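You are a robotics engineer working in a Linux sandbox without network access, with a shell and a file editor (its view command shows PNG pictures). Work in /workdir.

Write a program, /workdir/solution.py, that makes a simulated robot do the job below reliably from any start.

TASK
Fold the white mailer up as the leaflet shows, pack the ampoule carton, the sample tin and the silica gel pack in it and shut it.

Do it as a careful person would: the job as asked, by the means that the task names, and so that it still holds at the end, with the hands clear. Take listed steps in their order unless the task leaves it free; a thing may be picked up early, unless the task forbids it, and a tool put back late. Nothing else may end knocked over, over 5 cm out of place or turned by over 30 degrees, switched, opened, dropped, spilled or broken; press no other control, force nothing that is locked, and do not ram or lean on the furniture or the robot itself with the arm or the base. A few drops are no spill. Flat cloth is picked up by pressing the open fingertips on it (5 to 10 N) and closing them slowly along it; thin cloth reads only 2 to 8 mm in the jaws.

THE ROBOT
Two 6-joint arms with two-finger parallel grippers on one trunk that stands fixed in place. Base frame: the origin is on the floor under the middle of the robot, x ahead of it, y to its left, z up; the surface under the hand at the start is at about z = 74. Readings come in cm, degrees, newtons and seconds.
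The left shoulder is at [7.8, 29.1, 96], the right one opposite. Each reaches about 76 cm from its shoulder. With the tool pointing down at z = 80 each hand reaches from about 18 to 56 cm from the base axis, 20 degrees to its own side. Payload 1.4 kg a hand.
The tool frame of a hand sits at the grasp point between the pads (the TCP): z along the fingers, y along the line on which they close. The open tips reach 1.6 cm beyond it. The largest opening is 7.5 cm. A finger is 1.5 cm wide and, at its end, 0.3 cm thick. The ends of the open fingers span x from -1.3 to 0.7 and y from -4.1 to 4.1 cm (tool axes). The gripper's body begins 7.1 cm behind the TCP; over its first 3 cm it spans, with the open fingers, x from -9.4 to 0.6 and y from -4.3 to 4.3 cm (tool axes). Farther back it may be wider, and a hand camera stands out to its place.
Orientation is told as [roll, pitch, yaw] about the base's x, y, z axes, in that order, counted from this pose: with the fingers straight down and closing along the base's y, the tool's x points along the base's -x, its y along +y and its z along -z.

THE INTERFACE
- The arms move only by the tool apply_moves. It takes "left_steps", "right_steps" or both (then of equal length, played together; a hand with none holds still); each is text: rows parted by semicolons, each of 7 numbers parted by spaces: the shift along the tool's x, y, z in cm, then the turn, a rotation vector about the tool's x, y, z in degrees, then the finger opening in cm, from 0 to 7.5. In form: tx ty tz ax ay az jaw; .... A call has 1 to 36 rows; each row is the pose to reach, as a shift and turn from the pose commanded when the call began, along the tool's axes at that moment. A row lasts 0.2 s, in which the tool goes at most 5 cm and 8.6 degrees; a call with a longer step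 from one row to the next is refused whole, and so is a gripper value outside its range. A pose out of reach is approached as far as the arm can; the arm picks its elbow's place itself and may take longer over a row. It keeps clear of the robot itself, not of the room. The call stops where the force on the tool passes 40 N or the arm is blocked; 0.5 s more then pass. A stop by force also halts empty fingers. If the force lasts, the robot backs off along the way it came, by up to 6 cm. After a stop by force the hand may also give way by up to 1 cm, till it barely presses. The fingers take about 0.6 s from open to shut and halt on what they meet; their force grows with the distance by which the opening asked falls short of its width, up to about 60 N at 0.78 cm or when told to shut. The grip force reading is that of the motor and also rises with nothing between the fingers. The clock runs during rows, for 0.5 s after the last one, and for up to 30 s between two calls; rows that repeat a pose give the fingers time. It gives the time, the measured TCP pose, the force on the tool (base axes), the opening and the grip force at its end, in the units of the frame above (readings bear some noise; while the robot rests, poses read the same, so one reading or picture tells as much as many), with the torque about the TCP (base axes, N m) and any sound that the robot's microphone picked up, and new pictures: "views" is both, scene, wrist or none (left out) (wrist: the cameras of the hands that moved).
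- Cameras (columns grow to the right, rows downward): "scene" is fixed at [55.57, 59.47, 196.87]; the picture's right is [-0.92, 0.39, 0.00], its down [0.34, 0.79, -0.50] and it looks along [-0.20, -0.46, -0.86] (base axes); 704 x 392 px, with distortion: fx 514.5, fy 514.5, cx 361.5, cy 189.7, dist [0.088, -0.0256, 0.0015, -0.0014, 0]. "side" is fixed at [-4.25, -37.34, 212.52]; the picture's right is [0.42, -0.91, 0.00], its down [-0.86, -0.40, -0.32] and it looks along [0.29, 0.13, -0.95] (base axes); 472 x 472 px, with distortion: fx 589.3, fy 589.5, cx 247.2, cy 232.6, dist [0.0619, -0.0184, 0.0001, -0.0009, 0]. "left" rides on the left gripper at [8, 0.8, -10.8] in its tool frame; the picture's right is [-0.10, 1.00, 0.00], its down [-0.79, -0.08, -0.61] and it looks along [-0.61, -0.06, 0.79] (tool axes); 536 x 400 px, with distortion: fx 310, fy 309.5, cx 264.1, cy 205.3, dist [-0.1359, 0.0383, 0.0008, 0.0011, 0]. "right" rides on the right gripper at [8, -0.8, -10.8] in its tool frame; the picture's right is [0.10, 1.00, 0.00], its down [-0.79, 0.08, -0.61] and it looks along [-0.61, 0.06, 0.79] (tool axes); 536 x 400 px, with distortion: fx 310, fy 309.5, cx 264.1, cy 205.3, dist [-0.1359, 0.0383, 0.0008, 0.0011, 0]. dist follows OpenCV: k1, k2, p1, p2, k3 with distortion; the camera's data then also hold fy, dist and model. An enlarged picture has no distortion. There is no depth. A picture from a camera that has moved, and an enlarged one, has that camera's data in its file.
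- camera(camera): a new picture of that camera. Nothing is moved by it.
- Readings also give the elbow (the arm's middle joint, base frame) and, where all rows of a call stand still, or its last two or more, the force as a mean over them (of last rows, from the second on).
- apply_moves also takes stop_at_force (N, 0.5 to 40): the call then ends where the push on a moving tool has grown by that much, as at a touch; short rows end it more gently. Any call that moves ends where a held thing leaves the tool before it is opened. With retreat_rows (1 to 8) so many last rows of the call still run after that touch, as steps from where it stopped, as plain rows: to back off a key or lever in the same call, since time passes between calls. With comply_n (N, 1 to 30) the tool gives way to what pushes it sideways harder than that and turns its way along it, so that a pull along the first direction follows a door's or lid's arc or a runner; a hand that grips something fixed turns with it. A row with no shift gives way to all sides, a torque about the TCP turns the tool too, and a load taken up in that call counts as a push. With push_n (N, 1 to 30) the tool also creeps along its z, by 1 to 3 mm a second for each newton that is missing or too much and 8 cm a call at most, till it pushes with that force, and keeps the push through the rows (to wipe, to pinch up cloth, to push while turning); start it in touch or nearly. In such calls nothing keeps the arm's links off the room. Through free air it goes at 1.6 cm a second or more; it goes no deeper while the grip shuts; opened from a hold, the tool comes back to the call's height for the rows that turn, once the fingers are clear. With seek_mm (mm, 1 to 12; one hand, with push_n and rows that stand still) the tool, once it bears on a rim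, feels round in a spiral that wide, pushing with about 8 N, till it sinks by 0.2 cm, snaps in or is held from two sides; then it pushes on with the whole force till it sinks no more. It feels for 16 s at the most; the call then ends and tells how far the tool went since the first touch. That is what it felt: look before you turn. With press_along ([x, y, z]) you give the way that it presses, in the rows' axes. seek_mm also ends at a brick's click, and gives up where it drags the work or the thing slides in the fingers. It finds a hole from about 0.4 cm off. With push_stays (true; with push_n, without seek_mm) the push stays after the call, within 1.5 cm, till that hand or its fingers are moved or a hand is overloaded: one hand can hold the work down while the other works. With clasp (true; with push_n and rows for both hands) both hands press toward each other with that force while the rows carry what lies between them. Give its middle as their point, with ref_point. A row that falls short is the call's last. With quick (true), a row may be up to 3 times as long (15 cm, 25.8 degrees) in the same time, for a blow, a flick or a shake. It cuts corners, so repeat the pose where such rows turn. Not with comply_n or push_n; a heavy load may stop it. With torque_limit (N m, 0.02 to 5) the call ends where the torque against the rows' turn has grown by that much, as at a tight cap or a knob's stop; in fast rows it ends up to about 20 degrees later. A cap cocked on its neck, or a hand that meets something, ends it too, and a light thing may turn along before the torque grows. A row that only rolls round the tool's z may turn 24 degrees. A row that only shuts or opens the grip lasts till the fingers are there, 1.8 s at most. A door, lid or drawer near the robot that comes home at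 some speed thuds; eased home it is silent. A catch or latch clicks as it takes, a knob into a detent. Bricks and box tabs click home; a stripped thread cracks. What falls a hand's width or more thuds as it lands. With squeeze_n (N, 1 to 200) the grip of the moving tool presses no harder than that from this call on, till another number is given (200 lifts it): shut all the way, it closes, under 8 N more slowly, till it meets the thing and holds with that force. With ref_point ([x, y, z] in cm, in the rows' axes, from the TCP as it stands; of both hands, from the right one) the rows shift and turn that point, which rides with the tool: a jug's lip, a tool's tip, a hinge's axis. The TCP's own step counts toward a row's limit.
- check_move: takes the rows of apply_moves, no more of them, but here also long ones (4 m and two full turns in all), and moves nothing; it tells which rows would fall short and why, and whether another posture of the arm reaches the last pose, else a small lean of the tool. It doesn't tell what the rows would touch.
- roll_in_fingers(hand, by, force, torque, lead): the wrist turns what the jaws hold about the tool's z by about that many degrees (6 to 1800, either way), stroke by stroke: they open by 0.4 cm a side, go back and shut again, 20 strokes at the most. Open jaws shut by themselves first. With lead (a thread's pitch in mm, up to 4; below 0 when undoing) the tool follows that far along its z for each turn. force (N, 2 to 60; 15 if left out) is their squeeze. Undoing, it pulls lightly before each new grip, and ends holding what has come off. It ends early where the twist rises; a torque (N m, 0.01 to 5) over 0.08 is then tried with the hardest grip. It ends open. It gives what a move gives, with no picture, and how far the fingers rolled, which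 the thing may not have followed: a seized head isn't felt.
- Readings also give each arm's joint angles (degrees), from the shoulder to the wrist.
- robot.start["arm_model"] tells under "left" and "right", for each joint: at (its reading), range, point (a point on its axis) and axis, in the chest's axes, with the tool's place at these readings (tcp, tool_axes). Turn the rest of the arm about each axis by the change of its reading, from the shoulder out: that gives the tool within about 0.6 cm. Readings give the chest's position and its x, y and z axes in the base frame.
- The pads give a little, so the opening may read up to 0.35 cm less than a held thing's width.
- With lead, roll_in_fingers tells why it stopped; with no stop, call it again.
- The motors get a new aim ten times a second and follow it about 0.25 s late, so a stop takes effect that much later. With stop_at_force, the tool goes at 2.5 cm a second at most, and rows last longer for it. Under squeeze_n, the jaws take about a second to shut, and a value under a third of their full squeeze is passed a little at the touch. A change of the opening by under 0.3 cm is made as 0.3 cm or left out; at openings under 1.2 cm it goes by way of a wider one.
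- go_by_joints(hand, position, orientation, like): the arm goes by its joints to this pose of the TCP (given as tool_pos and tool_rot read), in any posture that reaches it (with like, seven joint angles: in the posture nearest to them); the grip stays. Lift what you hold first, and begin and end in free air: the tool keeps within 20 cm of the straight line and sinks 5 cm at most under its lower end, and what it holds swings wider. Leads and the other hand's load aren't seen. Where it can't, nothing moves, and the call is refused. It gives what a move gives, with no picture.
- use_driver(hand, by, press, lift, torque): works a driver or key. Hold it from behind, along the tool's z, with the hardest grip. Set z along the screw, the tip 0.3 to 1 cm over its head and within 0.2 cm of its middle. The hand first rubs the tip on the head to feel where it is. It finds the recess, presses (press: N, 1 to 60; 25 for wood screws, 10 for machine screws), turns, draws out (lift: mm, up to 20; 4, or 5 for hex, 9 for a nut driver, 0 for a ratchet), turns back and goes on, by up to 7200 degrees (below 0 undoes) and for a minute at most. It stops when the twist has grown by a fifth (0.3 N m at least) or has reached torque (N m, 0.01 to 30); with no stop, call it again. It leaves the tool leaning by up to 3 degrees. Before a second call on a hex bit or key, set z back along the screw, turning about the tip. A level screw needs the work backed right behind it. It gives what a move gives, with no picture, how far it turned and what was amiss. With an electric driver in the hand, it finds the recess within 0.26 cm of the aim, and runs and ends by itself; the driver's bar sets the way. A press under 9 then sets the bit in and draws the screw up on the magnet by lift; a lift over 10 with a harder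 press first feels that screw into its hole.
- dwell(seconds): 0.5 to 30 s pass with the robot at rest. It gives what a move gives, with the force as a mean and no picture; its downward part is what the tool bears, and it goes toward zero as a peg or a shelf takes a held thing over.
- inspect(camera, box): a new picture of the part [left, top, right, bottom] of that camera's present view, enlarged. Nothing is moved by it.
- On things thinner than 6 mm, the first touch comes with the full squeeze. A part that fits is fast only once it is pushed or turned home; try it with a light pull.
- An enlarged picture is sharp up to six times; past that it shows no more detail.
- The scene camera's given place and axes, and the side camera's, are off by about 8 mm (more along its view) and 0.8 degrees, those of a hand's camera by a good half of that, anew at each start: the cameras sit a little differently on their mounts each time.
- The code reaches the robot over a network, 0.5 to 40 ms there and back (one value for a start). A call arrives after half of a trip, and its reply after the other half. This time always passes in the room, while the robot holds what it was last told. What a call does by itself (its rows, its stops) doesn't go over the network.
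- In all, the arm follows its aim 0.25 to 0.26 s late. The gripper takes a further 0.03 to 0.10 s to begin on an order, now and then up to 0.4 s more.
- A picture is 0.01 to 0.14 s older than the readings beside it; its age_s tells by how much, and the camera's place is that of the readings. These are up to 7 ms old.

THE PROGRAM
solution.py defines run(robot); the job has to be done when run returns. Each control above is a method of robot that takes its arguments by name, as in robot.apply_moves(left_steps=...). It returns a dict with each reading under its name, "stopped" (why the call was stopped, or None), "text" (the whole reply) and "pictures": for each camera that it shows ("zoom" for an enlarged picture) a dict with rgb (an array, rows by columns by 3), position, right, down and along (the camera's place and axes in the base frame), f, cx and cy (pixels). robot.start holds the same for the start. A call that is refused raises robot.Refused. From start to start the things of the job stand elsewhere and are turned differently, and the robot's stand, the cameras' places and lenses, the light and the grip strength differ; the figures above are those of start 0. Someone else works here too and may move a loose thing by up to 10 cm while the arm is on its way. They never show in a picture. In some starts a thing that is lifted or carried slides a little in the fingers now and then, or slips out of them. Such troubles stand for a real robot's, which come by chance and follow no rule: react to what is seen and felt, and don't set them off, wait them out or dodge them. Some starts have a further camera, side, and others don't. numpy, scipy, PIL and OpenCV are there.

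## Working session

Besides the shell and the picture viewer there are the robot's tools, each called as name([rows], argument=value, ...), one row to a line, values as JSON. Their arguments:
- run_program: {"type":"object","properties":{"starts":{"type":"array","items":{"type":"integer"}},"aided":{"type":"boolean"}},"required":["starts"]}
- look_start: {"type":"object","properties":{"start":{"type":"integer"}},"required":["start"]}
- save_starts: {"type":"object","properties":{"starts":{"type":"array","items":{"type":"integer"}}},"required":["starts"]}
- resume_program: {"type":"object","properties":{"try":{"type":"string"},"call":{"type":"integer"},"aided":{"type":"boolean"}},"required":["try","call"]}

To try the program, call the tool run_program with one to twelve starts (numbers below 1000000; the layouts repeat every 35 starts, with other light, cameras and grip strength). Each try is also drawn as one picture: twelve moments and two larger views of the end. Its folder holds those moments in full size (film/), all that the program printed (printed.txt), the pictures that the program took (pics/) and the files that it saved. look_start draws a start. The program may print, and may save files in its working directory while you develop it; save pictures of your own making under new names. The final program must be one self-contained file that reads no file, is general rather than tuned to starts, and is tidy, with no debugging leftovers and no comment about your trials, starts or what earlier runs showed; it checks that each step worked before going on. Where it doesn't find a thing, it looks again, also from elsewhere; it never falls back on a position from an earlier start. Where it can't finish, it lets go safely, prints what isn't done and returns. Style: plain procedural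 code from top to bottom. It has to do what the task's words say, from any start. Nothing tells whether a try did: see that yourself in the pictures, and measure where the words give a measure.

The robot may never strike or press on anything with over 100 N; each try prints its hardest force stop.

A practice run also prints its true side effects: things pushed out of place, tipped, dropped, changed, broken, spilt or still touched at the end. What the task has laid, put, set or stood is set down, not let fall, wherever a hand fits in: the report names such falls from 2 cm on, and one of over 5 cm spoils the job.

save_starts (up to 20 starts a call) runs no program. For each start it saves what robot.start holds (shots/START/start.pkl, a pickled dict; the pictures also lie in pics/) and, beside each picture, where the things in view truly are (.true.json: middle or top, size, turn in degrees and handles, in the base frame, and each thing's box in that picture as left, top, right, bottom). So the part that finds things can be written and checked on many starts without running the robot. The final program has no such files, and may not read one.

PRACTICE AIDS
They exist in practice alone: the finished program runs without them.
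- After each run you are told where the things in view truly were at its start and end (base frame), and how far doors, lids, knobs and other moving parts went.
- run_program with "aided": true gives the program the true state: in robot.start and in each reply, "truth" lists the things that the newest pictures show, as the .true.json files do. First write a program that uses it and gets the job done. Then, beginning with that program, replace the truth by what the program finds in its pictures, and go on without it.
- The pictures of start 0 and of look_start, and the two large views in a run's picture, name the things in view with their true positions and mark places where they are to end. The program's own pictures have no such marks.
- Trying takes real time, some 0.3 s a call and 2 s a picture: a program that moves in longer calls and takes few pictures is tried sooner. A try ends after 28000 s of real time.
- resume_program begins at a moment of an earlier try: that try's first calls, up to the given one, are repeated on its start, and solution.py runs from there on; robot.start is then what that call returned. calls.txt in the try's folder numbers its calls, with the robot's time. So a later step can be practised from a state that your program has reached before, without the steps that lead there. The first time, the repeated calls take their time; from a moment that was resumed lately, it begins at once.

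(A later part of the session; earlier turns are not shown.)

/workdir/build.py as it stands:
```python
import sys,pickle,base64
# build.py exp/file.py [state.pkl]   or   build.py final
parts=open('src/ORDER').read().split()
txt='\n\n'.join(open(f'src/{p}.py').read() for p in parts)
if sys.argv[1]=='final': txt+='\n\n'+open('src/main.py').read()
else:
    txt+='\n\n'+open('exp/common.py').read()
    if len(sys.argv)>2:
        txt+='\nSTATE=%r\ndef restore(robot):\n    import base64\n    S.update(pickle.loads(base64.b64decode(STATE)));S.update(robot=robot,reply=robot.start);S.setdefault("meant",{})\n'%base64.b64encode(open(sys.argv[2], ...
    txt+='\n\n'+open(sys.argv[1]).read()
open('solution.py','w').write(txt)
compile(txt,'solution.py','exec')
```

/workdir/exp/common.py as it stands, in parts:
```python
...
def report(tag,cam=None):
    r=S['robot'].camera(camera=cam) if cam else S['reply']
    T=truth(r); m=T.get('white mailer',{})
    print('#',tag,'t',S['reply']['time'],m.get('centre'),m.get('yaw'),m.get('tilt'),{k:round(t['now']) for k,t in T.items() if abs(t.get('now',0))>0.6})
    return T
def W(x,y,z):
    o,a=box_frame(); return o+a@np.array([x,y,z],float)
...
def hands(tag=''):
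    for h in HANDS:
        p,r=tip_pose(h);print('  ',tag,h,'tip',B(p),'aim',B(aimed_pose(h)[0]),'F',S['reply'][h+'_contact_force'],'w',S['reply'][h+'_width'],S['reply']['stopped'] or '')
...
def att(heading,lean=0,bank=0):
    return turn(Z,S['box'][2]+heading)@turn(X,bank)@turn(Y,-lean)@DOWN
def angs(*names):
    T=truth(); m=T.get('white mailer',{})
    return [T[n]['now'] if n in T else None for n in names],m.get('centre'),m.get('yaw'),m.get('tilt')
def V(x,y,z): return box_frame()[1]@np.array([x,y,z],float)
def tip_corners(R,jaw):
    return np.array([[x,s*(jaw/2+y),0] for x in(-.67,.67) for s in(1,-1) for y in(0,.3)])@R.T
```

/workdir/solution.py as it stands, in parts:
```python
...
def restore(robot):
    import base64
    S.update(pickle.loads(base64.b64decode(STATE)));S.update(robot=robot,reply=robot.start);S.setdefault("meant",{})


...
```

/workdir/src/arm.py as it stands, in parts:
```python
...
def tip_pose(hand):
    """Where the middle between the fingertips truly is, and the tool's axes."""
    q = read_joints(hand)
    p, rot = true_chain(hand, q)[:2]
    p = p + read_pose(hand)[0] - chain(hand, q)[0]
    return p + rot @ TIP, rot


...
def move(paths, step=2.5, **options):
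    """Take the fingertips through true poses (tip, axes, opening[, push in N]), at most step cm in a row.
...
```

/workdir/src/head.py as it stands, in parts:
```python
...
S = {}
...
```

```bash
cd /workdir && cat src/head.py src/model.py src/arm.py
```

```text
"""Fold the white mailer, pack the carton, the tin and the gel pack in it and shut it.

Lengths are in cm and angles in degrees unless a name says otherwise."""
import cv2
import numpy as np
from scipy.ndimage import map_coordinates
from scipy.optimize import least_squares
from scipy.spatial.transform import Rotation

HANDS = ("left", "right")
S = {}


class Trouble(Exception):
    """A step did not work and cannot be made good."""


def turn(axis, degrees):
    """The rotation about a unit axis."""
    x, y, z = axis
    k = np.array([[0, -z, y], [z, 0, -x], [-y, x, 0.0]])
    a = np.radians(degrees)
    return np.eye(3) + np.sin(a) * k + (1 - np.cos(a)) * (k @ k)


def from_vector(degrees):
    size = np.linalg.norm(degrees)
    return turn(np.asarray(degrees) / size, size) if size > 1e-12 else np.eye(3)


def to_vector(rot):
    return np.degrees(Rotation.from_matrix(rot).as_rotvec())


def unit(v):
    v = np.asarray(v, float)
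    return v / np.linalg.norm(v, axis=-1, keepdims=True)


def wrap(degrees):
    return (degrees + 180) % 360 - 180


def cross(a, b):
    return a[..., [1, 2, 0]] * b[..., [2, 0, 1]] - a[..., [2, 0, 1]] * b[..., [1, 2, 0]]


X, Y, Z = np.eye(3)
# ---------------------------------------------------------------- the mailer's shape
TABLE = 74.0
CARD = 0.25


def mirrored(outline):
    return [(-x, y) for x, y in outline]


def flipped(outline):
    return [(x, -y) for x, y in outline]


def make_panels():
    """Name -> (parent, point on the crease, crease direction, outline), all as on the flat blank.

    x runs to the mailer's right and y toward its lid. A positive angle folds a panel up."""
    ear = [(9.0, 6.15), (14.2, 6.25), (14.55, 6.65), (14.55, 10.6), (12.05, 12.0), (9.0, 12.25)]
    wall = [(9.32, -6.05), (15.83, -6.05), (15.83, 6.05), (9.32, 6.05)]
    top = [(15.83, -5.7), (16.5, -5.7), (16.5, 5.7), (15.83, 5.7)]
    inner = [(16.5, -5.68), (22.92, -5.37), (22.92, 5.37), (16.5, 5.68)]
    wing = [(8.21, 12.65), (9.8, 13.1), (11.2, 14.1), (12.6, 15.7), (13.88, 17.7), (13.88, 21.45), (8.21, 23.4)]
    tuck = [(7.83, 23.84), (7.83, 27.8), (7.25, 29.1), (5.9, 29.7)]
    notch = [(1.0, -12.42), (0.7, -11.7), (0.0, -11.42), (-0.7, -11.7), (-1.0, -12.42)]
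    panels = {
        "base": (None, (0, 0), (1, 0), [(-9.32, -5.9), (9.32, -5.9), (9.32, 5.9), (-9.32, 5.9)]),
        "front": ("base", (0, -5.9), (-1, 0), [(-9.0, -12.42), (-9.0, -5.9), (9.0, -5.9), (9.0, -12.42)] + notch),
        "back": ("base", (0, 5.9), (1, 0), [(-9.0, 5.9), (9.0, 5.9), (9.0, 12.4), (-9.0, 12.4)]),
        "lid": ("back", (0, 12.4), (1, 0), [(-8.21, 12.4), (8.21, 12.4), (8.21, 23.84), (-8.21, 23.84)]),
        "tuck": ("lid", (0, 23.84), (1, 0), tuck + mirrored(tuck)[::-1]),
    }
    for name, s in (("R", 1), ("L", -1)):
        side = list if s > 0 else mirrored
        panels["front ear " + name] = ("front", (9.0 * s, 0), (0, -s), side(flipped(ear)))
        panels["back ear " + name] = ("back", (9.0 * s, 0), (0, -s), side(ear))
        panels["wall " + name] = ("base", (9.32 * s, 0), (0, -s), side(wall))
        panels["top " + name] = ("wall " + name, (15.83 * s, 0), (0, -s), side(top))
        panels["inner " + name] = ("top " + name, (16.5 * s, 0), (0, -s), side(inner))
        panels["wing " + name] = ("lid", (8.21 * s, 0), (0, -s), side(wing))
    return panels


PANELS = make_panels()
# ---------------------------------------------------------------- the arms
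JOINTS = [0, 1, 3, 4, 5, 6]
DOWN = np.diag([-1.0, 1.0, -1.0])
TIP = np.array([-0.12, 0.0, 1.6])
STIFFNESS = np.array([260, 330, 320, 22, 17, 10.0])  # of the joints, N m per radian
# What is unknown about an arm: joint zeros, sag, base shift, base tilt, camera shift, camera tilt.
ERROR_MEAN = np.r_[np.zeros(6), 0, 0.03, 0.04, 0.55, 0.15, 0, np.zeros(12)]
ERROR_SPREAD = np.r_[0.4, 0.4, 0.4, 2.5, 2.5, 2.5, 0.001, 0.05, 0.08, 0.15, 0.2, 0.001,
                     1.2, 1.2, 0.8, 0.3, 0.4, 0.1, 0.45, 0.45, 0.45, 0.45, 0.45, 0.45]


def from_rpy(rpy):
    return turn(Z, rpy[2]) @ turn(Y, rpy[1]) @ turn(X, rpy[0]) @ DOWN


def to_rpy(rot):
    return Rotation.from_matrix(rot @ DOWN).as_euler("xyz", degrees=True)


def set_up(robot):
    start = robot.start
    chest, axes = np.array(start["chest position"]), np.array(start["chest axes"]).T
    S.update(robot=robot, reply=start, arm={}, error={}, aim={}, jaw={}, meant={})
    for hand in HANDS:
        m = start["arm_model"][hand]
        S["arm"][hand] = dict(
            at=np.array(m["at"])[JOINTS], limits=np.array(m["range"])[JOINTS],
            points=np.array(m["point"])[JOINTS] @ axes.T + chest, axes=unit(np.array(m["axis"])[JOINTS] @ axes.T),
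            tcp=axes @ m["tcp"] + chest, rot=Rotation.from_matrix(axes @ np.array(m["tool_axes"]).T).as_matrix())
        S["error"][hand] = ERROR_MEAN.copy()
        S["aim"][hand] = read_pose(hand)
        S["jaw"][hand] = start[hand + "_width"]


def read_pose(hand):
    return np.array(S["reply"][hand + "_tool_pos"]), from_rpy(S["reply"][hand + "_tool_rot"])


def read_joints(hand):
    return np.array(S["reply"][hand + "_joint angles"])[JOINTS]


def chain(hand, q):
    """The TCP's place and axes, and each joint's place and axis, as the motors would read them."""
    arm = S["arm"][hand]
    rot, shift, points, axes = np.eye(3), np.zeros(3), [], []
    for point, axis, angle in zip(arm["points"], arm["axes"], q - arm["at"]):
        points.append(rot @ point + shift)
        axes.append(rot @ axis)
        rot = rot @ turn(axis, angle)
        shift = points[-1] - rot @ point
    return rot @ arm["tcp"] + shift, rot @ arm["rot"], np.array(points), np.array(axes)


def weight_torques(hand, q):
    p, rot, points, axes = chain(hand, q)
    middles = [(points[1] + points[2]) / 2, (points[2] + points[3]) / 2, points[4], p + rot @ (-4.4, 0, -10)]
    torques = np.zeros(6)
    for middle, mass, last in zip(middles, (1.3, 1.0, 0.7, 0.8), (2, 3, 4, 6)):
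        torques[:last] += (axes[:last] * cross(middle - points[:last], -0.098 * mass * Z)).sum(1)
    return torques


def true_chain(hand, q, error=None, torques=None):
    """Like chain, but where the arm truly is."""
    error = S["error"][hand] if error is None else error
    torques = weight_torques(hand, q) if torques is None else torques
    p, rot, points, axes = chain(hand, q + error[:6] + error[6:12] * torques)
    foot, tilt = S["arm"][hand]["points"][0], from_vector(error[15:18])
    shift = foot + error[12:15] - tilt @ foot
    return tilt @ p + shift, tilt @ rot, points @ tilt.T + shift, axes @ tilt.T


def solve(hand, tip, rot, q, rounds=40):
    """The joint readings that truly bring the fingertips to a pose, and by how much they miss it."""
    limits = S["arm"][hand]["limits"]
    goal = tip - rot @ TIP
    for _ in range(rounds):
        p, now, points, axes = true_chain(hand, q)
        miss = np.r_[goal - p, np.radians(20 * to_vector(rot @ now.T))]
        if np.linalg.norm(miss) < 0.01:
            break
        jac = np.vstack([cross(axes, p - points).T, 20 * axes.T])
        step = np.degrees(np.linalg.solve(jac.T @ jac + 0.5 * np.eye(6), jac.T @ miss))
        q = np.clip(q + step * min(1, 25 / np.abs(step).max()), limits[:, 0] + 1, limits[:, 1] - 1)
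    return q, np.linalg.norm(miss)


def tip_pose(hand):
    """Where the middle between the fingertips truly is, and the tool's axes."""
    q = read_joints(hand)
    p, rot = true_chain(hand, q)[:2]
    p = p + read_pose(hand)[0] - chain(hand, q)[0]
    return p + rot @ TIP, rot


def aimed_pose(hand):
    """The true pose that the arm was last told to take, and the joint readings that go with it."""
    p, rot = S["aim"][hand]
    q = read_joints(hand)
    for _ in range(4):
        now, now_rot, points, axes = chain(hand, q)
        jac = np.vstack([cross(axes, now - points).T, 20 * axes.T])
        miss = np.r_[p - now, np.radians(20 * to_vector(rot @ now_rot.T))]
        q = q + np.degrees(np.linalg.solve(jac.T @ jac + 0.5 * np.eye(6), jac.T @ miss))
    p, rot = true_chain(hand, q)[:2]
    return p + rot @ TIP, rot, q


def send(rows, **options):
    """Play rows of (TCP place, axes, opening) as the motors read them, for one hand or both."""
    count = len(next(iter(rows.values())))
    for hand in rows:
        S["meant"].pop(hand, None)
    for first in range(0, count, 36):
        steps = {}
        for hand, poses in rows.items():
            p0, rot0 = S["aim"][hand]
            steps[hand + "_steps"] = ";".join(
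                " ".join("%.3f" % v for v in (*(rot0.T @ (p - p0)), *to_vector(rot0.T @ rot), np.clip(jaw, 0, 7.5)))
                for p, rot, jaw in poses[first:first + 36])
        S["reply"] = S["robot"].apply_moves(**steps, **options)
        short = [hand for hand in rows if hand + " hand out of reach" in S["reply"]["text"]]
        for hand, poses in rows.items():
            p, rot, S["jaw"][hand] = poses[first:first + 36][-1]
            S["aim"][hand] = read_pose(hand) if S["reply"]["stopped"] or hand in short else (p, rot)
        if S["reply"]["stopped"] or short:
            print("!!", S["reply"]["stopped"], [l for l in S["reply"]["text"].split("\n") if "out of reach" in l])
            return False
    return True


def move(paths, step=2.5, **options):
    """Take the fingertips through true poses (tip, axes, opening[, push in N]), at most step cm in a row.

    paths holds one list of poses for each hand that moves; the lists are played together.
    A push is made by aiming the soft joints beyond the pose."""
    paths = {hand: [(np.asarray(pose[0], float), *pose[1:], np.zeros(3))[:4] for pose in path] for hand, path in paths.items()}
    last = {hand: meant_pose(hand) for hand in paths}
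    joints = {hand: aimed_pose(hand)[2] for hand in paths}
    rows = {hand: [] for hand in paths}
    for i in range(max(map(len, paths.values()))):
        goals = {hand: path[min(i, len(path) - 1)] for hand, path in paths.items()}
        turns = {hand: to_vector(goals[hand][1] @ last[hand][1].T) for hand in paths}
        count = max(max(np.linalg.norm(goals[hand][0] - last[hand][0]) / step,
                        np.linalg.norm(goals[hand][3] - last[hand][3]) / 5,
                        np.linalg.norm(turns[hand]) / min(7.0, 3 + 2.5 * step), 1) for hand in paths)
        count = int(np.ceil(count - 1e-6))
        for hand in paths:
            (p0, rot0, jaw0, push0), (p1, _, jaw1, push1) = last[hand], goals[hand]
            for t in np.arange(1, count + 1) / count:
                tip = p0 + t * (p1 - p0)
                q, miss = solve(hand, tip, from_vector(t * turns[hand]) @ rot0, joints[hand])
                if miss > 1.0:
                    raise Trouble("the %s hand cannot reach %s" % (hand, np.round(p1, 1)))
                joints[hand] = q
                points, axes = chain(hand, q)[2:]
                give = np.degrees(cross(axes, (tip - points) / 100) @ (push0 + t * (push1 - push0)) / STIFFNESS)
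                rows[hand].append((*chain(hand, q + give)[:2], jaw0 + t * (jaw1 - jaw0)))
        last = goals
    done = send(rows, **options)
    if done:
        S["meant"].update(last)
    return done


def meant_pose(hand):
    """The last pose of the last path, or else the pose that the arm aims at."""
    return S["meant"].get(hand) or (*aimed_pose(hand)[:2], S["jaw"][hand], np.zeros(3))


def swing(hand, tip, rot, jaw=None, **options):
    """Go through free air by turning all joints evenly."""
    q0 = aimed_pose(hand)[2]
    q1, miss = solve(hand, np.asarray(tip, float), rot, q0)
    if miss > 1.0:
        raise Trouble("the %s hand cannot reach %s" % (hand, np.round(tip, 1)))
    jaw = S["jaw"][hand] if jaw is None else jaw
    for count in range(2, 200):
        poses = [S["aim"][hand]] + [chain(hand, q0 + t * (q1 - q0))[:2] for t in np.arange(1, count + 1) / count]
        if all(np.linalg.norm(b[0] - a[0]) < 4.5 and np.linalg.norm(to_vector(b[1] @ a[1].T)) < 8
               for a, b in zip(poses, poses[1:])):
            break
    return send({hand: [(p, r, jaw) for p, r in poses[1:]]}, **options)
```

```bash
cd /workdir && cat src/vision.py src/calib.py exp/common.py
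```

```text
# ---------------------------------------------------------------- pictures
def camera_axes(picture):
    return np.column_stack([picture["right"], picture["down"], picture["along"]])


def shot_of(name, picture):
    """A picture together with what is needed to work out later where its camera truly was."""
    shot = dict(name=name, rgb=picture["rgb"], f=np.array([picture["f"], picture.get("fy", picture["f"])]),
                middle=np.array([picture["cx"], picture["cy"]]), dist=np.array(picture.get("dist", np.zeros(5))),
                given=(np.array(picture["position"]), Rotation.from_matrix(camera_axes(picture)).as_matrix()))
    if name in HANDS:
        shot.update(q=read_joints(name), jaw=S["reply"][name + "_width"])
        shot["torques"] = weight_torques(name, shot["q"])
        p, rot = chain(name, shot["q"])[:2]
        shot["mount"] = (rot.T @ (shot["given"][0] - p), rot.T @ shot["given"][1])
    shot["pose"] = camera_pose(shot)
    return shot


def camera_pose(shot, error=None):
    name = shot["name"]
    if name in HANDS:
        error = S["error"][name] if error is None else error
        p, rot = true_chain(name, shot["q"], error, shot["torques"])[:2]
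        return p + rot @ (shot["mount"][0] + error[18:21]), rot @ from_vector(error[21:24]) @ shot["mount"][1]
    error = S["error"].get(name, np.zeros(6)) if error is None else error
    return shot["given"][0] + error[:3], from_vector(error[3:]) @ shot["given"][1]


def look(name, box=None):
    if box is None:
        return shot_of(name, S["robot"].camera(camera=name)["pictures"][name])
    return shot_of(name, S["robot"].inspect(camera=name, box=[int(v) for v in box])["pictures"]["zoom"])


def project(shot, points, pose=None):
    """Pixels of points, and whether they are in the picture."""
    p, rot = shot["pose"] if pose is None else pose
    local = (points - p) @ rot
    xy = local[..., :2] / np.maximum(local[..., 2:], 1e-3)
    x, y = xy[..., 0], xy[..., 1]
    r = np.minimum(x * x + y * y, 3.0)
    k1, k2, p1, p2, k3 = shot["dist"]
    gain = 1 + r * (k1 + r * (k2 + r * k3))
    pixels = np.stack([x * gain + 2 * p1 * x * y + p2 * (r + 2 * x * x),
                       y * gain + 2 * p2 * x * y + p1 * (r + 2 * y * y)], -1) * shot["f"] + shot["middle"]
    height, width = shot["rgb"].shape[:2]
    inside = ((r < 2.0) & (local[..., 2] > 1) & (pixels[..., 0] > 2) & (pixels[..., 0] < width - 3)
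              & (pixels[..., 1] > 2) & (pixels[..., 1] < height - 3))
    return pixels, inside


def nudged(pose, change):
    return pose[0] + change[:3], from_vector(change[3:6]) @ pose[1]


def sample(image, pixels):
    return map_coordinates(image, [pixels[..., 1], pixels[..., 0]], order=1, mode="nearest")


def fingertips_in(shot):
    """Pixels of the two open fingertips in a hand's own picture, or None where they don't stand out."""
    grey = cv2.GaussianBlur(shot["rgb"].max(2).astype(np.float32), (0, 0), 0.7)
    found = []
    for side in (-1, 1):
        corner = np.array([0.52, side * (shot["jaw"] / 2 + 0.17), 1.6])
        u, v = project(shot, corner, shot["mount"])[0].astype(int)
        patch = cv2.resize(grey[v - 35:v + 50, u - 40:u + 40], None, fx=4, fy=4, interpolation=cv2.INTER_LINEAR)
        dark, light = np.percentile(patch, 4), np.percentile(patch, 55)
        _, labels, stats, _ = cv2.connectedComponentsWithStats((patch < (dark + light) / 2).astype(np.uint8))
        low = np.bincount(labels[-1], minlength=2)[1:]
        if light < 1.8 * dark + 15 or low.max() == 0:
            return None
        rows, columns = np.nonzero(labels == 1 + low.argmax())
        top = rows.min()
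        if top < 4 or (rows == top + 24).sum() > 70:
            return None
        found.append([u - 40 + (columns[rows <= top + 10].mean() - 1.5) / 4, v - 35 + (top - 1.0) / 4])
    return np.array(found)
# ---------------------------------------------------------------- the flat blank as a calibration target
def on_blank(x, y):
    return any(cv2.pointPolygonTest(np.array(panel[3], np.float32), (float(x), float(y)), False) >= 0
               for panel in PANELS.values())


def make_outline():
    """Points on the flat blank's rim and slots, with the direction that leads off the card."""
    points, outward = [], []
    for panel in PANELS.values():
        corners = np.array(panel[3])
        for a, b in zip(corners, np.roll(corners, -1, 0)):
            count = max(1, int(np.linalg.norm(b - a) / 0.5))
            normal = unit([b[1] - a[1], a[0] - b[0]])
            for p in a + np.outer((np.arange(count) + 0.5) / count, b - a):
                by_tab = abs(p[0]) > 22.8 and 1.9 < abs(p[1]) < 4.4
                for n in (normal, -normal):
                    if not (by_tab or on_blank(*(p + 0.1 * n)) or on_blank(*(p + 0.8 * n))):
                        points.append([*p, CARD])
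                        outward.append([*n, 0])
    for sx in (1, -1):
        for sy in (1, -1):
            for y in (2.3, 2.8, 3.4, 4.0):
                points += [[8.75 * sx + 0.24 * e, sy * y, CARD] for e in (1, -1)]
                outward += [[-e, 0, 0] for e in (1, -1)]
            points += [[8.75 * sx, sy * y, CARD] for y in (1.9, 4.4)]
            outward += [[0, sy * e, 0] for e in (1, -1)]
    return np.array(points), np.array(outward, float)


OUTLINE, OUTWARD = make_outline()


def box_frame(place=None):
    """Origin and axes of the mailer that lies at place = (x, y, heading)."""
    x, y, heading = S["box"] if place is None else place
    return np.array([x, y, TABLE]), turn(Z, heading)


def sight_blank(shot, radii):
    """Fit the camera's pose to the flat blank's outline. Adds the pose in the blank's frame to the shot."""
    image = cv2.GaussianBlur(shot["rgb"].astype(np.float32), (0, 0), 0.7)
    origin, axes = box_frame()
    start = (axes.T @ (shot["pose"][0] - origin), axes.T @ shot["pose"][1])
    bright = np.percentile(image[..., 0], 80)
    change = np.zeros(6)
    for radius in radii:
        pose = nudged(start, change)
        pixels, inside = project(shot, OUTLINE, pose)
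        along = unit(project(shot, OUTLINE + 0.01 * cross(OUTWARD, Z), pose)[0] - pixels + 1e-9)
        normal = project(shot, OUTLINE + 0.01 * OUTWARD, pose)[0] - pixels + 1e-9
        normal = unit(normal - along * (normal * along).sum(1, keepdims=True) + 1e-12)
        offsets = np.arange(-radius - 2, radius + 2.1, 0.5)
        lines = pixels[:, None] + offsets[None, :, None] * normal[:, None]
        blue, red = sample(image[..., 2], lines), sample(image[..., 0], lines)
        drop = (blue[:, 2:-6] - blue[:, 6:-2]) * (red[:, 8:] > 0.45 * bright) * (blue[:, :-8] > 0.68 * red[:, :-8])
        offsets = offsets[4:-4]
        best = np.clip((drop * (1 - 0.5 * (offsets / radius) ** 2)).argmax(1), 1, len(offsets) - 2)
        a, b, c = (drop[np.arange(len(best)), best + k] for k in (-1, 0, 1))
        found = offsets[best] + 0.5 * np.clip(0.5 * (a - c) / np.minimum(a - 2 * b + c, -1e-6), -1, 1)
        use = inside & (b > 0.08 * bright)
        if use.sum() < 40:
            return False
        jac = np.column_stack([((project(shot, OUTLINE, nudged(start, change + 1e-3 * e))[0] - pixels) * normal).sum(1)
                               for e in np.eye(6)])[use] / 1e-3
        prior = np.diag(1 / np.array([1, 1, 1, 3.5, 3.5, 3.5]) ** 2) * (radius / 6) ** 2 * (9 if radius > 10 else 1)
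        step = np.zeros(6)
        for _ in range(6):
            weight = 1 / (1 + ((found[use] - jac @ step) / (radius / 6)) ** 2)
            step = np.linalg.solve(jac.T @ (jac * weight[:, None]) + prior, jac.T @ (weight * found[use]) - prior @ change)
        change = change + step
    good = np.abs(found[use] - jac @ step) < 1
    if good.sum() < 50 or good.mean() < 0.7:
        return False
    spread = np.linalg.inv(jac[good].T @ jac[good] / 1.5 ** 2 + 1e-6 * np.eye(6))
    spread += np.diag(np.array([0.05, 0.05, 0.04, 0.1, 0.1, 0.1]) ** 2)
    shot.update(sighted=nudged(start, change), weight=np.linalg.cholesky(np.linalg.inv(spread)).T, lay=len(S["lays"]) - 1)
    return True


def calibrate():
    """Find the arms' and cameras' errors and the places where the blank lay from all sightings of it."""
    shots = S["sightings"]
    names = [*HANDS, "scene"]
    mean = np.r_[ERROR_MEAN, ERROR_MEAN, np.zeros(6)]
    spread = np.r_[ERROR_SPREAD, ERROR_SPREAD, 0.8, 0.8, 1.0, 0.7, 0.7, 0.7]
    parts = dict(zip(names, (slice(0, 24), slice(24, 48), slice(48, 54))))

    def shot_misfit(shot, values):
        error = values[parts[shot["name"]]]
        origin, axes = box_frame(values[54 + 3 * shot["lay"]:57 + 3 * shot["lay"]])
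        p, rot = camera_pose(shot, error)
        off = np.r_[axes.T @ (p - origin) - shot["sighted"][0], to_vector(axes.T @ rot @ shot["sighted"][1].T)]
        misfit = shot["weight"] @ off
        if shot.get("tips") is not None:
            mount = (shot["mount"][0] + error[18:21], from_vector(error[21:24]) @ shot["mount"][1])
            corners = np.array([[0.52, side * (shot["jaw"] / 2 + 0.17), 1.6] for side in (-1, 1)])
            misfit = np.r_[misfit, (project(shot, corners, mount)[0] - shot["tips"]).ravel() / 1.5]
        return misfit

    values = np.r_[S["error"]["left"], S["error"]["right"], S["error"].get("scene", np.zeros(6)), np.ravel(S["lays"])]
    prior = np.diag(np.r_[1 / spread ** 2, np.full(len(values) - 54, 1e-4)])
    centre = np.r_[mean, values[54:]]
    for count in range(6):
        normal, gradient = prior.copy(), prior @ (values - centre)
        for shot in shots:
            misfit = shot_misfit(shot, values)
            used = [*range(54)[parts[shot["name"]]], *range(54 + 3 * shot["lay"], 57 + 3 * shot["lay"])]
            jac = np.zeros((len(misfit), len(values)))
            for i in used:
                jac[:, i] = (shot_misfit(shot, values + 1e-4 * (np.arange(len(values)) == i)) - misfit) / 1e-4
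            shot["misfit"] = np.sqrt(np.mean(misfit ** 2))
            weight = 1 / (1 + (shot["misfit"] / 2.5) ** 2) if count > 1 else 1
            normal += weight * jac.T @ jac
            gradient += weight * jac.T @ misfit
        values = values - np.linalg.solve(normal, gradient)
    S["error"] = {name: values[parts[name]] for name in names}
    S["lays"] = list(values[54:].reshape(-1, 3))
    S["box"] = S["lays"][-1].copy()
import pickle, time
np.set_printoptions(precision=2, suppress=True, linewidth=160)
def truth(reply=None):
    return {t['name'].replace('white mailer ',''):t for t in (reply or S['reply']).get('truth',[])}
def true_box(T):
    m=T['white mailer'];c=np.array(m['centre']);a0=m['yaw'];es=[0];ws=[20]
    for k,t in T.items():
        if 'outer wall' in k:
            d=np.array(t['pivot'])-c; sg=1 if 'right' in k else -1
            es.append(wrap(np.degrees(np.arctan2(sg*d[1],sg*d[0]))-a0));ws.append(d@d)
    return np.r_[c[:2],a0+np.average(es,weights=ws)]
def report(tag,cam=None):
    r=S['robot'].camera(camera=cam) if cam else S['reply']
    T=truth(r); m=T.get('white mailer',{})
    print('#',tag,'t',S['reply']['time'],m.get('centre'),m.get('yaw'),m.get('tilt'),{k:round(t['now']) for k,t in T.items() if abs(t.get('now',0))>0.6})
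    return T
def W(x,y,z):
    o,a=box_frame(); return o+a@np.array([x,y,z],float)
def B(p):
    o,a=box_frame(); return a.T@(p-o)
def hands(tag=''):
    for h in HANDS:
        p,r=tip_pose(h);print('  ',tag,h,'tip',B(p),'aim',B(aimed_pose(h)[0]),'F',S['reply'][h+'_contact_force'],'w',S['reply'][h+'_width'],S['reply']['stopped'] or '')
def extra():
    for l in S['reply']['text'].split('\n'):
        if not l.startswith(('left_','right_','time','chest','head','left joints','right joints')): print('   >>',l)
def save_state(name):
    pickle.dump({k:v for k,v in S.items() if k not in('robot','sightings','reply')},open(name+'.pkl','wb'))
def quick_calibration():
    S['box']=true_box(truth());S['lays']=[S['box'].copy()];S['sightings']=[]
    c=np.r_[S['box'][:2],TABLE]
    for hand,s in (('left',1),('right',-1)):
        other=HANDS[s>0]
        swing(other,[26,-s*28,92],from_rpy([0,0,0]))
        for k,(roll,pitch,yaw,z) in enumerate([(0,0,-30,88),(20,-10,-70,82),(-20,-30,-40,80),(-10,15,-80,84),(10,10,10,81),(15,-25,20,84)]):
            R=from_rpy([s*roll,pitch,s*yaw]);d=R@np.array([-.35,0,.93]);cam=R@np.array([8,0,-12.4])
            p=c-cam-d*(74-z-cam[2])/d[2];p[2]=z;p[0]=max(p[0],26)
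            try: swing(hand,p,R,7.5,views='wrist')
            except Trouble as e: print(e);continue
            sh=shot_of(hand,S['reply']['pictures'][hand]);sh['tips']=fingertips_in(sh)
            ok=sight_blank(sh,[40,40,30,20,20,12,8,5,3,3,3])
            if ok:S['sightings'].append(sh)
            else: print('not sighted',hand,k)
    swing('right',[26,-28,92],from_rpy([0,0,0]))
    sh=look('scene')
    if sight_blank(sh,[12,12,8,5,3,3]):S['sightings'].append(sh)
    b=S['box'].copy();calibrate()
    print('true',b,'fit',S['box'],np.array([s['misfit'] for s in S['sightings']]),[s.get('tips') is not None for s in S['sightings']])
    for k,v in S['error'].items():print(k,v)
def att(heading,lean=0,bank=0):
    return turn(Z,S['box'][2]+heading)@turn(X,bank)@turn(Y,-lean)@DOWN
def angs(*names):
    T=truth(); m=T.get('white mailer',{})
    return [T[n]['now'] if n in T else None for n in names],m.get('centre'),m.get('yaw'),m.get('tilt')
def V(x,y,z): return box_frame()[1]@np.array([x,y,z],float)
def tip_corners(R,jaw):
    return np.array([[x,s*(jaw/2+y),0] for x in(-.67,.67) for s in(1,-1) for y in(0,.3)])@R.T
```

View /workdir/start0/pics/000_scene.png

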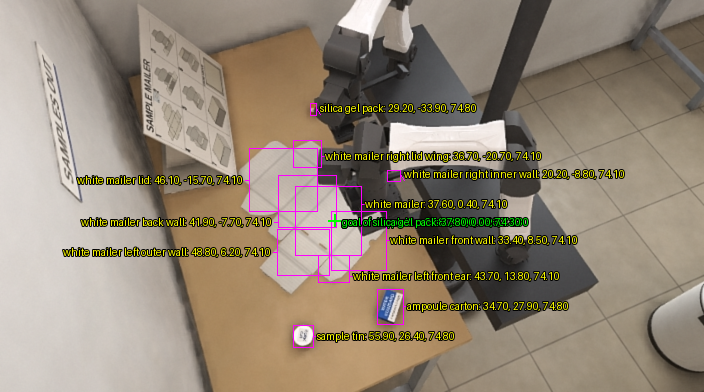

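```bash
cd /workdir && cat exp/e5.py exp/e3.py && ls runs tmp pics tools && cat tools/mont.py
```

```text
def run(robot):
    restore(robot)
    move({'left':[(W(-6,0,1),att(20,30),0),(W(-6,0,0.35),att(20,30),0,-15*Z)]},step=1.5);hands()
    n=V(-1,0,0)
    for name,e,bank,jaw,N in (('right front ear',(14.55,-8.6),25,0,3),('right front ear',(14.55,-8.6),25,3,3),('right inner wall',(22.92,0),25,0,3),('right inner wall',(22.92,0),25,3,3),('right inner wall',(22.92,0),40,3,3),('right inner wall',(22.92,0),10,3,3)):
        R=att(90,0,bank);C=tip_corners(R,jaw);low=C[C[:,2]<C[:,2].min()+.25];off=-Z*C[:,2].min()-n*(low@n).max()
        p=W(*e,0)+off
        move({'right':[(p-1.2*n+4*Z,R,jaw)]});move({'right':[(p-1.2*n+.8*Z,R,jaw),(p-1.2*n-.15*Z,R,jaw),(p-1.2*n-.15*Z,R,jaw)]},step=.7)
        z0=tip_pose('right')[0][2]-p[2];print(name,bank,jaw,N,'z0 %.2f'%z0,S['reply']['right_contact_force']);p=p+z0*Z
        move({'right':[(p-1.2*n+.12*Z,R,jaw),(p+.08*Z,R,jaw),(p+.1*n+.05*Z,R,jaw,N*n)]},step=.4);report('at edge','side')
        for dz in(0,.3,.7,1.2):
            move({'right':[(p+.1*n+(dz+.05)*Z+dz*dz/10*n,R,jaw,N*n+.5*Z)]},step=.3);print('   ',dz,V(1,0,0)@(tip_pose('right')[0]-p),tip_pose('right')[0][2]-p[2],S['reply']['right_contact_force'],angs(name,'right outer wall'))
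        move({'right':[(p+1.2*Z,R,jaw),(p-2*n+1.2*Z,R,jaw),(p-2*n+4*Z,R,jaw)]},step=1);report('free','side')
def run(robot):
    restore(robot)
    move({'left':[(W(-6,0,1),att(20,30),0),(W(-6,0,-0.15),att(20,30),0)]},step=1.5)
    def arc(a,r,off=0.35):
        a=np.radians(a); return W(5,-5.9-r*np.cos(a)-off*np.sin(a),.12+r*np.sin(a)-off*np.cos(a))
    R=att(180,5,-8)
    move({'right':[(W(5,-13.5,1.5),R,0),(W(5,-13.5,-0.1),R,0)]},step=1.5);hands()
    for y,z in((-13.5,.15),(-12.6,.15),(-12.2,.15),(-11.9,.15),(-11.9,.4),(-11.85,.7),(-11.8,1.1),(-11.6,1.6),(-11.3,2.2)):
        move({'right':[(W(5,y,z),R,0)]},step=.3);print(y,z,B(tip_pose('right')[0]),S['reply']['right_contact_force'],angs('front wall'))
    report('lifted','side');robot.camera(camera='right')
    if not truth()['front wall']['now']>5: return
    for a in(45,70,90,110,130,150):
        move({'right':[(arc(b,5.5),R,0) for b in np.arange(20,a+1,5)]},step=1);print(a,B(tip_pose('right')[0]),S['reply']['right_contact_force']);report('held','side')
        move({'right':[(arc(b,5.5),R,0) for b in np.arange(a,9,-5)]},step=1);report('free','side')
    robot.dwell(seconds=20);report('later','side')
pics:

runs:
003_start7
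004_start7
005_start19
006_start19
007_start19
007_start5
008_start19
009_start19
010_start5
011_start5
012_start5
013_start5
014_start5
015_start5

tmp:
a.png
b.png
m.png

tools:
calfit.py
calmodel.py
cam.py
geo.py
kin.py
mont.py
summ.py
import sys,glob
from PIL import Image,ImageDraw
# usage: mont.py out cols cellw files...
out,cols,w=sys.argv[1],int(sys.argv[2]),int(sys.argv[3]); fs=sys.argv[4:]
ims=[Image.open(f).convert('RGB') for f in fs]
ims=[m.resize((w,int(m.height*w/m.width)),Image.LANCZOS) for m in ims]
rows=[ims[i:i+cols] for i in range(0,len(ims),cols)]
H=[max(m.height for m in r) for r in rows]
W=Image.new('RGB',(w*cols,sum(H)));y=0;k=0
for r,h in zip(rows,H):
    for i,m in enumerate(r):
        ImageDraw.Draw(m).text((3,3),fs[k].split('/')[-1],fill=(255,255,0));k+=1
        W.paste(m,(i*w,y))
    y+=h
W.save(out)
```

```bash
cd /workdir && cat >> exp/common.py <<'EOF'
def edge_lift(hand,e,n,r,R,jaw=3,N=4,upto=60,names=(),stepv=.6,cam='side'):
    C=tip_corners(R,jaw);low=C[C[:,2]<C[:,2].min()+.3];off=-Z*C[:,2].min()-n*(low@n).max()
    p=W(*e,0)+off
    move({hand:[(p-1.0*n+4*Z,R,jaw)]});move({hand:[(p-1.0*n+.8*Z,R,jaw),(p-1.0*n-.15*Z,R,jaw),(p-1.0*n-.15*Z,R,jaw)]},step=.7)
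    z0=tip_pose(hand)[0][2]-p[2];print('z0 %.2f'%z0,S['reply'][hand+'_contact_force']);p=p+z0*Z
    move({hand:[(p-1.0*n,R,jaw),(p-.0*Z,R,jaw,2*n),(p-.0*Z,R,jaw,N*n)]},step=.4);report('at edge',cam)
    def at(a):
        a=np.radians(a);return (p+r*(1-np.cos(a))*n+r*np.sin(a)*Z,R,jaw,N*np.cos(a)*n)
    print('   0',n@(tip_pose(hand)[0]-p),tip_pose(hand)[0][2]-p[2],S['reply'][hand+'_contact_force'])
    a0=0
    for a1 in [a for a in (6,15,30,45,60,75) if a<=upto]:
        move({hand:[at(a) for a in np.linspace(a0,a1,4)[1:]]},step=stepv);a0=a1
        d=tip_pose(hand)[0]-at(a1)[0]
        print('  ',a1,'%.2f %.2f'%(n@d,d[2]),S['reply'][hand+'_contact_force'],angs(*names))
    q=at(a0)[0]
    move({hand:[(q+1.5*Z-n,R,jaw),(q+3*Z-3*n,R,jaw)]},step=1);report('free',cam)
    return p
EOF
cat > exp/e6.py <<'EOF'
def run(robot):
    restore(robot)
    move({'left':[(W(-6,0,1),att(20,30),0),(W(-6,0,-0.2),att(20,30),0)]},step=1.5);hands()
    edge_lift('right',(4,-12.42),V(0,1,0),6.5,att(180,5,-10),names=('front wall',))
    robot.dwell(seconds=10);report('later','side')
    edge_lift('right',(22.92,0),V(-1,0,0),13.6,att(90,0,10),names=('right outer wall','right wall top','right inner wall'),upto=45)
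    robot.dwell(seconds=10);report('later','side')
EOF
python3 build.py exp/e6.py runs/010_start5/s1.pkl
```

```text
(no output)
```

resume_program(try="runs/010_start5", call=14, aided=true)

```text
start 5: the program ran to its end; ended at 83 s after 26 calls; force stops 0; side effects: sp box is still touched; picture: runs/016_start5/film.png
truly, at the start (base frame, cm): white mailer middle [35.9, -1.4, 74.1], turned -77.0 degrees; ampoule carton middle [27.2, 26.9, 74.8], turned 8.0 degrees; white mailer inside top [36.3, -1.3, 74.3], turned -77.0 degrees; sample tin middle [35.2, 38.1, 74.8], turned -43.0 degrees; silica gel pack middle [27.6, -31.3, 74.8], turned 17.0 degrees; white mailer left inner wall middle [31.5, 17.9, 74.1], turned to 0.0 degrees (shut 90.0, open 0.0); white mailer left wall top middle [32.3, 14.4, 74.1], turned to 0.0 degrees (shut 90.0, open 0.0); white mailer front wall middle [27.0, -3.4, 74.1], turned to 0.0 degrees (shut 90.0, open 0.0); white mailer left back ear middle [42.1, 12.0, 74.1], turned to 0.0 degrees (shut 90.0, open 0.0); white mailer right front ear middle [29.7, -14.7, 74.1], turned to -0.0 degrees (shut 90.0, open 0.0); white mailer left outer wall middle [33.1, 10.9, 74.1], turned to -0.0 degrees (shut 90.0, open 0.0); white mailer left front ear middle [24.5, 8.0, 74.1], turned to -0.0 degrees (shut 90.0, open 0.0); white mailer right outer wall middle [38.7, -13.6, 74.1], turned to -0.0 degrees (shut 90.0, open 0.0); white mailer left lid wing middle [51.3, 13.0, 74.1], turned to 0.0 degrees (shut 90.0, open 0.0); white mailer right wall top middle [39.5, -17.1, 74.1], turned to 0.0 degrees (shut 90.0, open 0.0); white mailer back wall middle [44.8, 0.7, 74.1], turned to -0.0 degrees (shut 90.0, open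 0.0)
truly, at the end (base frame, cm): white mailer middle [36.3, -1.6, 74.1], turned -76.0 degrees; ampoule carton middle [27.2, 26.9, 74.8], turned 8.0 degrees; white mailer inside top [36.7, -1.5, 74.3], turned -76.0 degrees; sample tin middle [35.2, 38.1, 74.8], turned -43.0 degrees; silica gel pack middle [27.6, -31.3, 74.8], turned 17.0 degrees; white mailer left outer wall middle [33.3, 10.7, 74.2], turned to 0.0 degrees (shut 90.0, open 0.0); white mailer left wall top middle [32.4, 14.1, 74.2], turned to -0.0 degrees (shut 90.0, open 0.0); white mailer left front ear middle [24.8, 7.5, 74.2], turned to 0.0 degrees (shut 90.0, open 0.0); white mailer left back ear middle [42.3, 11.9, 74.2], turned to 0.0 degrees (shut 90.0, open 0.0); white mailer front wall middle [27.5, -3.8, 74.1], turned to 0.0 degrees (shut 90.0, open 0.0); white mailer back wall middle [45.2, 0.6, 74.1], turned to 0.0 degrees (shut 90.0, open 0.0); white mailer left inner wall middle [31.6, 17.6, 74.2], turned to -0.0 degrees (shut 90.0, open 0.0); white mailer right inner wall middle [41.0, -20.7, 74.2], turned to 0.4 degrees (shut 90.0, open 0.0); white mailer right wall top middle [40.2, -17.3, 74.2], turned to 0.2 degrees (shut 90.0, open 0.0); white mailer right outer wall middle [39.3, -13.8, 74.2], turned to 0.2 degrees (shut 90.0, open 0.0); white mailer right front ear middle [30.3, -15.0, 74.2], turned to -0.0 degrees (shut 90.0, open 0.0)
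truly, parts that move: white mailer left inner wall turns from 90 (shut) to 0 (open) degrees: 0 at the start, 0 to 0 on the way, -0 at the end; white mailer left wall top turns from 90 (shut) to 0 (open) degrees: 0 at the start, 0 to 0 on the way, -0 at the end; white mailer front wall turns from 90 (shut) to 0 (open) degrees: 0 at the start, 0 to 0.1 on the way, 0 at the end; white mailer left back ear turns from 90 (shut) to 0 (open) degrees: 0 at the start, 0 to 0 on the way, 0 at the end; white mailer right front ear turns from 90 (shut) to 0 (open) degrees: -0 at the start, -0 to -0 on the way, -0 at the end; white mailer left outer wall turns from 90 (shut) to 0 (open) degrees: -0 at the start, -0 to -0 on the way, 0 at the end; white mailer left front ear turns from 90 (shut) to 0 (open) degrees: -0 at the start, -0 to -0 on the way, 0 at the end; white mailer right outer wall turns from 90 (shut) to 0 (open) degrees: -0 at the start, -0 to 8 on the way, 0.2 at the end
    left tip [-6.06 -0.03  0.33] aim [-6.  -0.  -0.2] F [-4.9, 4.9, 18.1] w 0.0 
    right tip [  6.03 -14.04  10.09] aim [  6. -14.  10.] F [-0.8, -1.3, 0.3] w 0.0 
z0 -0.06 [-0.2, -1.3, 3.6]
# at edge t 38.9 [36.2, -1.5, 74.1] -76.0 0 {}
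   0 0.4101137675274627 0.19339290358293226 [-3.2, -0.9, 5.1]
   6 0.91 0.10 [1.2, 0.5, -0.7] ([0.0], [36.2, -1.5, 74.1], -76.0, 0)
   15 1.19 0.16 [0.1, 0.6, -1.2] ([0.0], [36.2, -1.5, 74.1], -76.0, 0)
   30 1.04 0.10 [0.5, -0.2, -2.2] ([0.0], [36.2, -1.5, 74.1], -76.0, 0)
   45 0.95 0.14 [-0.1, -0.1, -0.6] ([0.0], [36.2, -1.5, 74.1], -76.0, 0)
   60 0.63 0.20 [-0.3, -0.4, -0.1] ([0.0], [36.2, -1.5, 74.1], -76.0, 0)
# free t 46.2 [36.3, -1.5, 74.1] -76.0 0 {}
# later t 46.2 [36.3, -1.5, 74.1] -76.0 0 {}
z0 0.01 [-2.4, -0.3, 3.6]
# at edge t 63.9 [36.3, -1.6, 74.1] -76.0 0 {}
   0 -0.059976165638195196 -0.0024700313454957268 [4.3, -3.7, -0.4]
   6 -0.09 -0.21 [1.2, -3.1, -1.2] ([3.2, 2.0, 1.7], [36.3, -1.6, 74.1], -76.0, 0)
   15 -0.06 -0.14 [0.5, -2.5, -1.1] ([8.0, 6.8, 6.3], [36.3, -1.6, 74.1], -76.0, 0)
   30 0.77 -0.05 [1.9, -0.9, -0.7] ([0.2, 0.3, 0.5], [36.3, -1.6, 74.1], -76.0, 0)
   45 0.70 0.06 [3.2, 0.3, -0.8] ([0.2, 0.3, 0.4], [36.3, -1.6, 74.1], -76.0, 0)
# free t 72.0 [36.3, -1.6, 74.1] -76.0 0 {}
# later t 72.0 [36.3, -1.6, 74.1] -76.0 0 {}
```

```bash
cd /workdir && python3 - <<'EOF'
s=open('exp/common.py').read()
s=s.replace("""move({hand:[(p-1.0*n,R,jaw),(p-.0*Z,R,jaw,2*n),(p-.0*Z,R,jaw,N*n)]},step=.4);report('at edge',cam)""",
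"""move({hand:[(p-1.0*n-.1*Z,R,jaw),(p-.12*Z,R,jaw,3*n),(p-.12*Z,R,jaw,(N+3)*n),(p-.12*Z,R,jaw,(N+3)*n)]},step=.4);report('at edge',cam)""")
open('exp/common.py','w').write(s)
EOF
cat > exp/e6.py <<'EOF'
def run(robot):
    restore(robot)
    move({'left':[(W(3,4,10),att(20,30),0),(W(3,4,1),att(20,30),0),(W(3,4,-0.2),att(20,30),0)]},step=1.5);hands()
    edge_lift('right',(3,-12.42),V(0,1,0),6.5,att(180,5,-10),names=('front wall',))
    robot.dwell(seconds=10);report('later','side')
    move({'right':[(W(10,-14,10),att(180,5,-10),3)],'left':[(W(3,4,5),att(20,30),0),(W(3,0,5),att(20,30),0),(W(3,0,-.2),att(20,30),0)]})
    edge_lift('right',(22.92,0),V(-1,0,0),6.9,att(90,0,10),names=('right outer wall','right wall top','right inner wall'),upto=75)
    robot.dwell(seconds=10);report('later','side')
EOF
python3 build.py exp/e6.py runs/010_start5/s1.pkl
```

```text
(no output)
```

resume_program(try="runs/010_start5", call=14, aided=true)

```text
start 5: the program ran to its end; ended at 87 s after 29 calls; force stops 0; side effects: sp box is still touched; picture: runs/017_start5/film.png
truly, at the start (base frame, cm): white mailer middle [35.9, -1.4, 74.1], turned -77.0 degrees; ampoule carton middle [27.2, 26.9, 74.8], turned 8.0 degrees; white mailer inside top [36.3, -1.3, 74.3], turned -77.0 degrees; sample tin middle [35.2, 38.1, 74.8], turned -43.0 degrees; silica gel pack middle [27.6, -31.3, 74.8], turned 17.0 degrees; white mailer left inner wall middle [31.5, 17.9, 74.1], turned to 0.0 degrees (shut 90.0, open 0.0); white mailer left wall top middle [32.3, 14.4, 74.1], turned to 0.0 degrees (shut 90.0, open 0.0); white mailer front wall middle [27.0, -3.4, 74.1], turned to 0.0 degrees (shut 90.0, open 0.0); white mailer left back ear middle [42.1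, 12.0, 74.1], turned to 0.0 degrees (shut 90.0, open 0.0); white mailer right front ear middle [29.7, -14.7, 74.1], turned to -0.0 degrees (shut 90.0, open 0.0); white mailer left outer wall middle [33.1, 10.9, 74.1], turned to -0.0 degrees (shut 90.0, open 0.0); white mailer left front ear middle [24.5, 8.0, 74.1], turned to -0.0 degrees (shut 90.0, open 0.0); white mailer right outer wall middle [38.7, -13.6, 74.1], turned to -0.0 degrees (shut 90.0, open 0.0); white mailer left lid wing middle [51.3, 13.0, 74.1], turned to 0.0 degrees (shut 90.0, open 0.0); white mailer right wall top middle [39.5, -17.1, 74.1], turned to 0.0 degrees (shut 90.0, open 0.0); white mailer back wall middle [44.8, 0.7, 74.1], turned to -0.0 degrees (shut 90.0, open 0.0)
truly, at the end (base frame, cm): white mailer middle [36.3, -1.7, 74.1], turned -77.0 degrees; ampoule carton middle [27.2, 26.9, 74.8], turned 8.0 degrees; white mailer inside top [36.7, -1.6, 74.3], turned -77.0 degrees; sample tin middle [35.2, 38.1, 74.8], turned -43.0 degrees; silica gel pack middle [27.6, -31.3, 74.8], turned 17.0 degrees; white mailer front wall middle [27.4, -3.7, 74.2], turned to 0.1 degrees (shut 90.0, open 0.0); white mailer back wall middle [45.2, 0.4, 74.1], turned to 0.0 degrees (shut 90.0, open 0.0); white mailer right outer wall middle [39.1, -14.0, 74.1], turned to 0.0 degrees (shut 90.0, open 0.0); white mailer right inner wall middle [40.7, -20.9, 74.2], turned to -0.0 degrees (shut 90.0, open 0.0); white mailer right wall top middle [39.9, -17.5, 74.2], turned to -0.0 degrees (shut 90.0, open 0.0); white mailer right front ear middle [30.1, -15.0, 74.2], turned to 0.0 degrees (shut 90.0, open 0.0); white mailer right back ear middle [47.7, -11.0, 74.2], turned to 0.0 degrees (shut 90.0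, open 0.0); white mailer left outer wall middle [33.5, 10.6, 74.1], turned to 0.0 degrees (shut 90.0, open 0.0); white mailer left front ear middle [24.9, 7.6, 74.2], turned to -0.0 degrees (shut 90.0, open 0.0); white mailer left back ear middle [42.5, 11.7, 74.2], turned to 0.0 degrees (shut 90.0, open 0.0); white mailer left wall top middle [32.7, 14.1, 74.2], turned to -0.0 degrees (shut 90.0, open 0.0)
truly, parts that move: white mailer left inner wall turns from 90 (shut) to 0 (open) degrees: 0 at the start, 0 to 0 on the way, 0 at the end; white mailer left wall top turns from 90 (shut) to 0 (open) degrees: 0 at the start, 0 to 0 on the way, -0 at the end; white mailer front wall turns from 90 (shut) to 0 (open) degrees: 0 at the start, 0 to 0.1 on the way, 0.1 at the end; white mailer left back ear turns from 90 (shut) to 0 (open) degrees: 0 at the start, 0 to 0 on the way, 0 at the end; white mailer right front ear turns from 90 (shut) to 0 (open) degrees: -0 at the start, -0 to -0 on the way, 0 at the end; white mailer left outer wall turns from 90 (shut) to 0 (open) degrees: -0 at the start, -0 to -0 on the way, 0 at the end; white mailer left front ear turns from 90 (shut) to 0 (open) degrees: -0 at the start, -0 to -0 on the way, -0 at the end; white mailer right outer wall turns from 90 (shut) to 0 (open) degrees: -0 at the start, -0 to -0 on the way, 0 at the end
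.2] F [-3.0, 3.1, 10.2] w 0.0 
    right tip [  6.02 -14.04  10.09] aim [  6. -14.  10.] F [-0.7, -1.2, 0.4] w 0.0 
z0 -0.04 [-0.8, -1.3, 3.7]
!! None ['right hand out of reach, approached as far as the arm can: row 5 (row 5: the arm would meet the other arm; short by 1.3 cm and 3.0 degrees)']
# at edge t 40.1 [36.1, -1.5, 74.1] -77.0 0 {}
   0 0.16778335894412572 0.04435244417638273 [-2.2, -1.4, 0.7]
!! None ['right hand out of reach, approached as far as the arm can: row 1 (row 1: the arm would meet the other arm; short by 1.2 cm and 3.0 degrees)']
   6 0.14 -0.64 [-1.0, -2.1, 1.5] ([0.1], [36.1, -1.5, 74.1], -77.0, 0)
!! None ['right hand out of reach, approached as far as the arm can: row 1 (row 1: the arm would meet the other arm; short by 0.8 cm and 1.0 degrees)']
   15 -0.05 -1.64 [-2.4, -1.5, 1.2] ([0.1], [36.1, -1.5, 74.1], -77.0, 0)
!! None ['right hand out of reach, approached as far as the arm can: row 1 (row 1: the arm would meet the other arm; short by 0.7 cm and 1.0 degrees)']
   30 -0.69 -3.21 [-2.0, -0.6, 0.2] ([0.1], [36.1, -1.5, 74.1], -77.0, 0)
!! None ['right hand out of reach, approached as far as the arm can: row 1 (row 1: the arm would meet the other arm; short by 0.7 cm and 0.0 degrees)']
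   45 -1.73 -4.56 [-1.2, -1.7, 1.3] ([0.1], [36.1, -1.5, 74.1], -77.0, 0)
!! None ['right hand out of reach, approached as far as the arm can: row 1 (row 1: the arm would meet the other arm; short by 0.7 cm and 0.0 degrees)']
   60 -3.06 -5.59 [-2.5, -2.0, 0.0] ([0.0], [36.1, -1.5, 74.1], -77.0, 0)
!! None ['right hand out of reach, approached as far as the arm can: row 1 (row 1: the arm would meet the other arm; short by 0.9 cm and 0.0 degrees)']
# free t 44.7 [36.1, -1.5, 74.1] -77.0 0 {}
# later t 44.7 [36.1, -1.5, 74.1] -77.0 0 {}
z0 0.27 [-0.8, -0.2, 2.2]
# at edge t 65.3 [36.2, -1.7, 74.1] -77.0 0 {}
   0 1.9923822485554443 0.3139767655022041 [1.8, -0.3, -1.3]
   6 1.45 0.32 [-1.7, -1.4, -0.8] ([0.0, -0.0, -0.0], [36.3, -1.7, 74.1], -77.0, 0)
   15 1.33 0.20 [0.8, -0.4, -1.0] ([0.0, -0.0, -0.0], [36.3, -1.7, 74.1], -77.0, 0)
   30 1.27 0.16 [1.3, -0.6, -1.0] ([0.0, -0.0, -0.0], [36.3, -1.7, 74.1], -77.0, 0)
   45 1.06 0.10 [-0.3, 0.1, -1.0] ([0.0, -0.0, -0.0], [36.3, -1.7, 74.1], -77.0, 0)
   60 0.85 0.10 [3.0, 0.3, -0.4] ([0.0, -0.0, -0.0], [36.3, -1.7, 74.1], -77.0, 0)
   75 0.52 0.10 [0.7, -0.5, -1.6] ([0.0, -0.0, -0.0], [36.3, -1.7, 74.1], -77.0, 0)
# free t 76.2 [36.3, -1.7, 74.1] -77.0 0 {}
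# later t 76.2 [36.3, -1.7, 74.1] -77.0 0 {}
```

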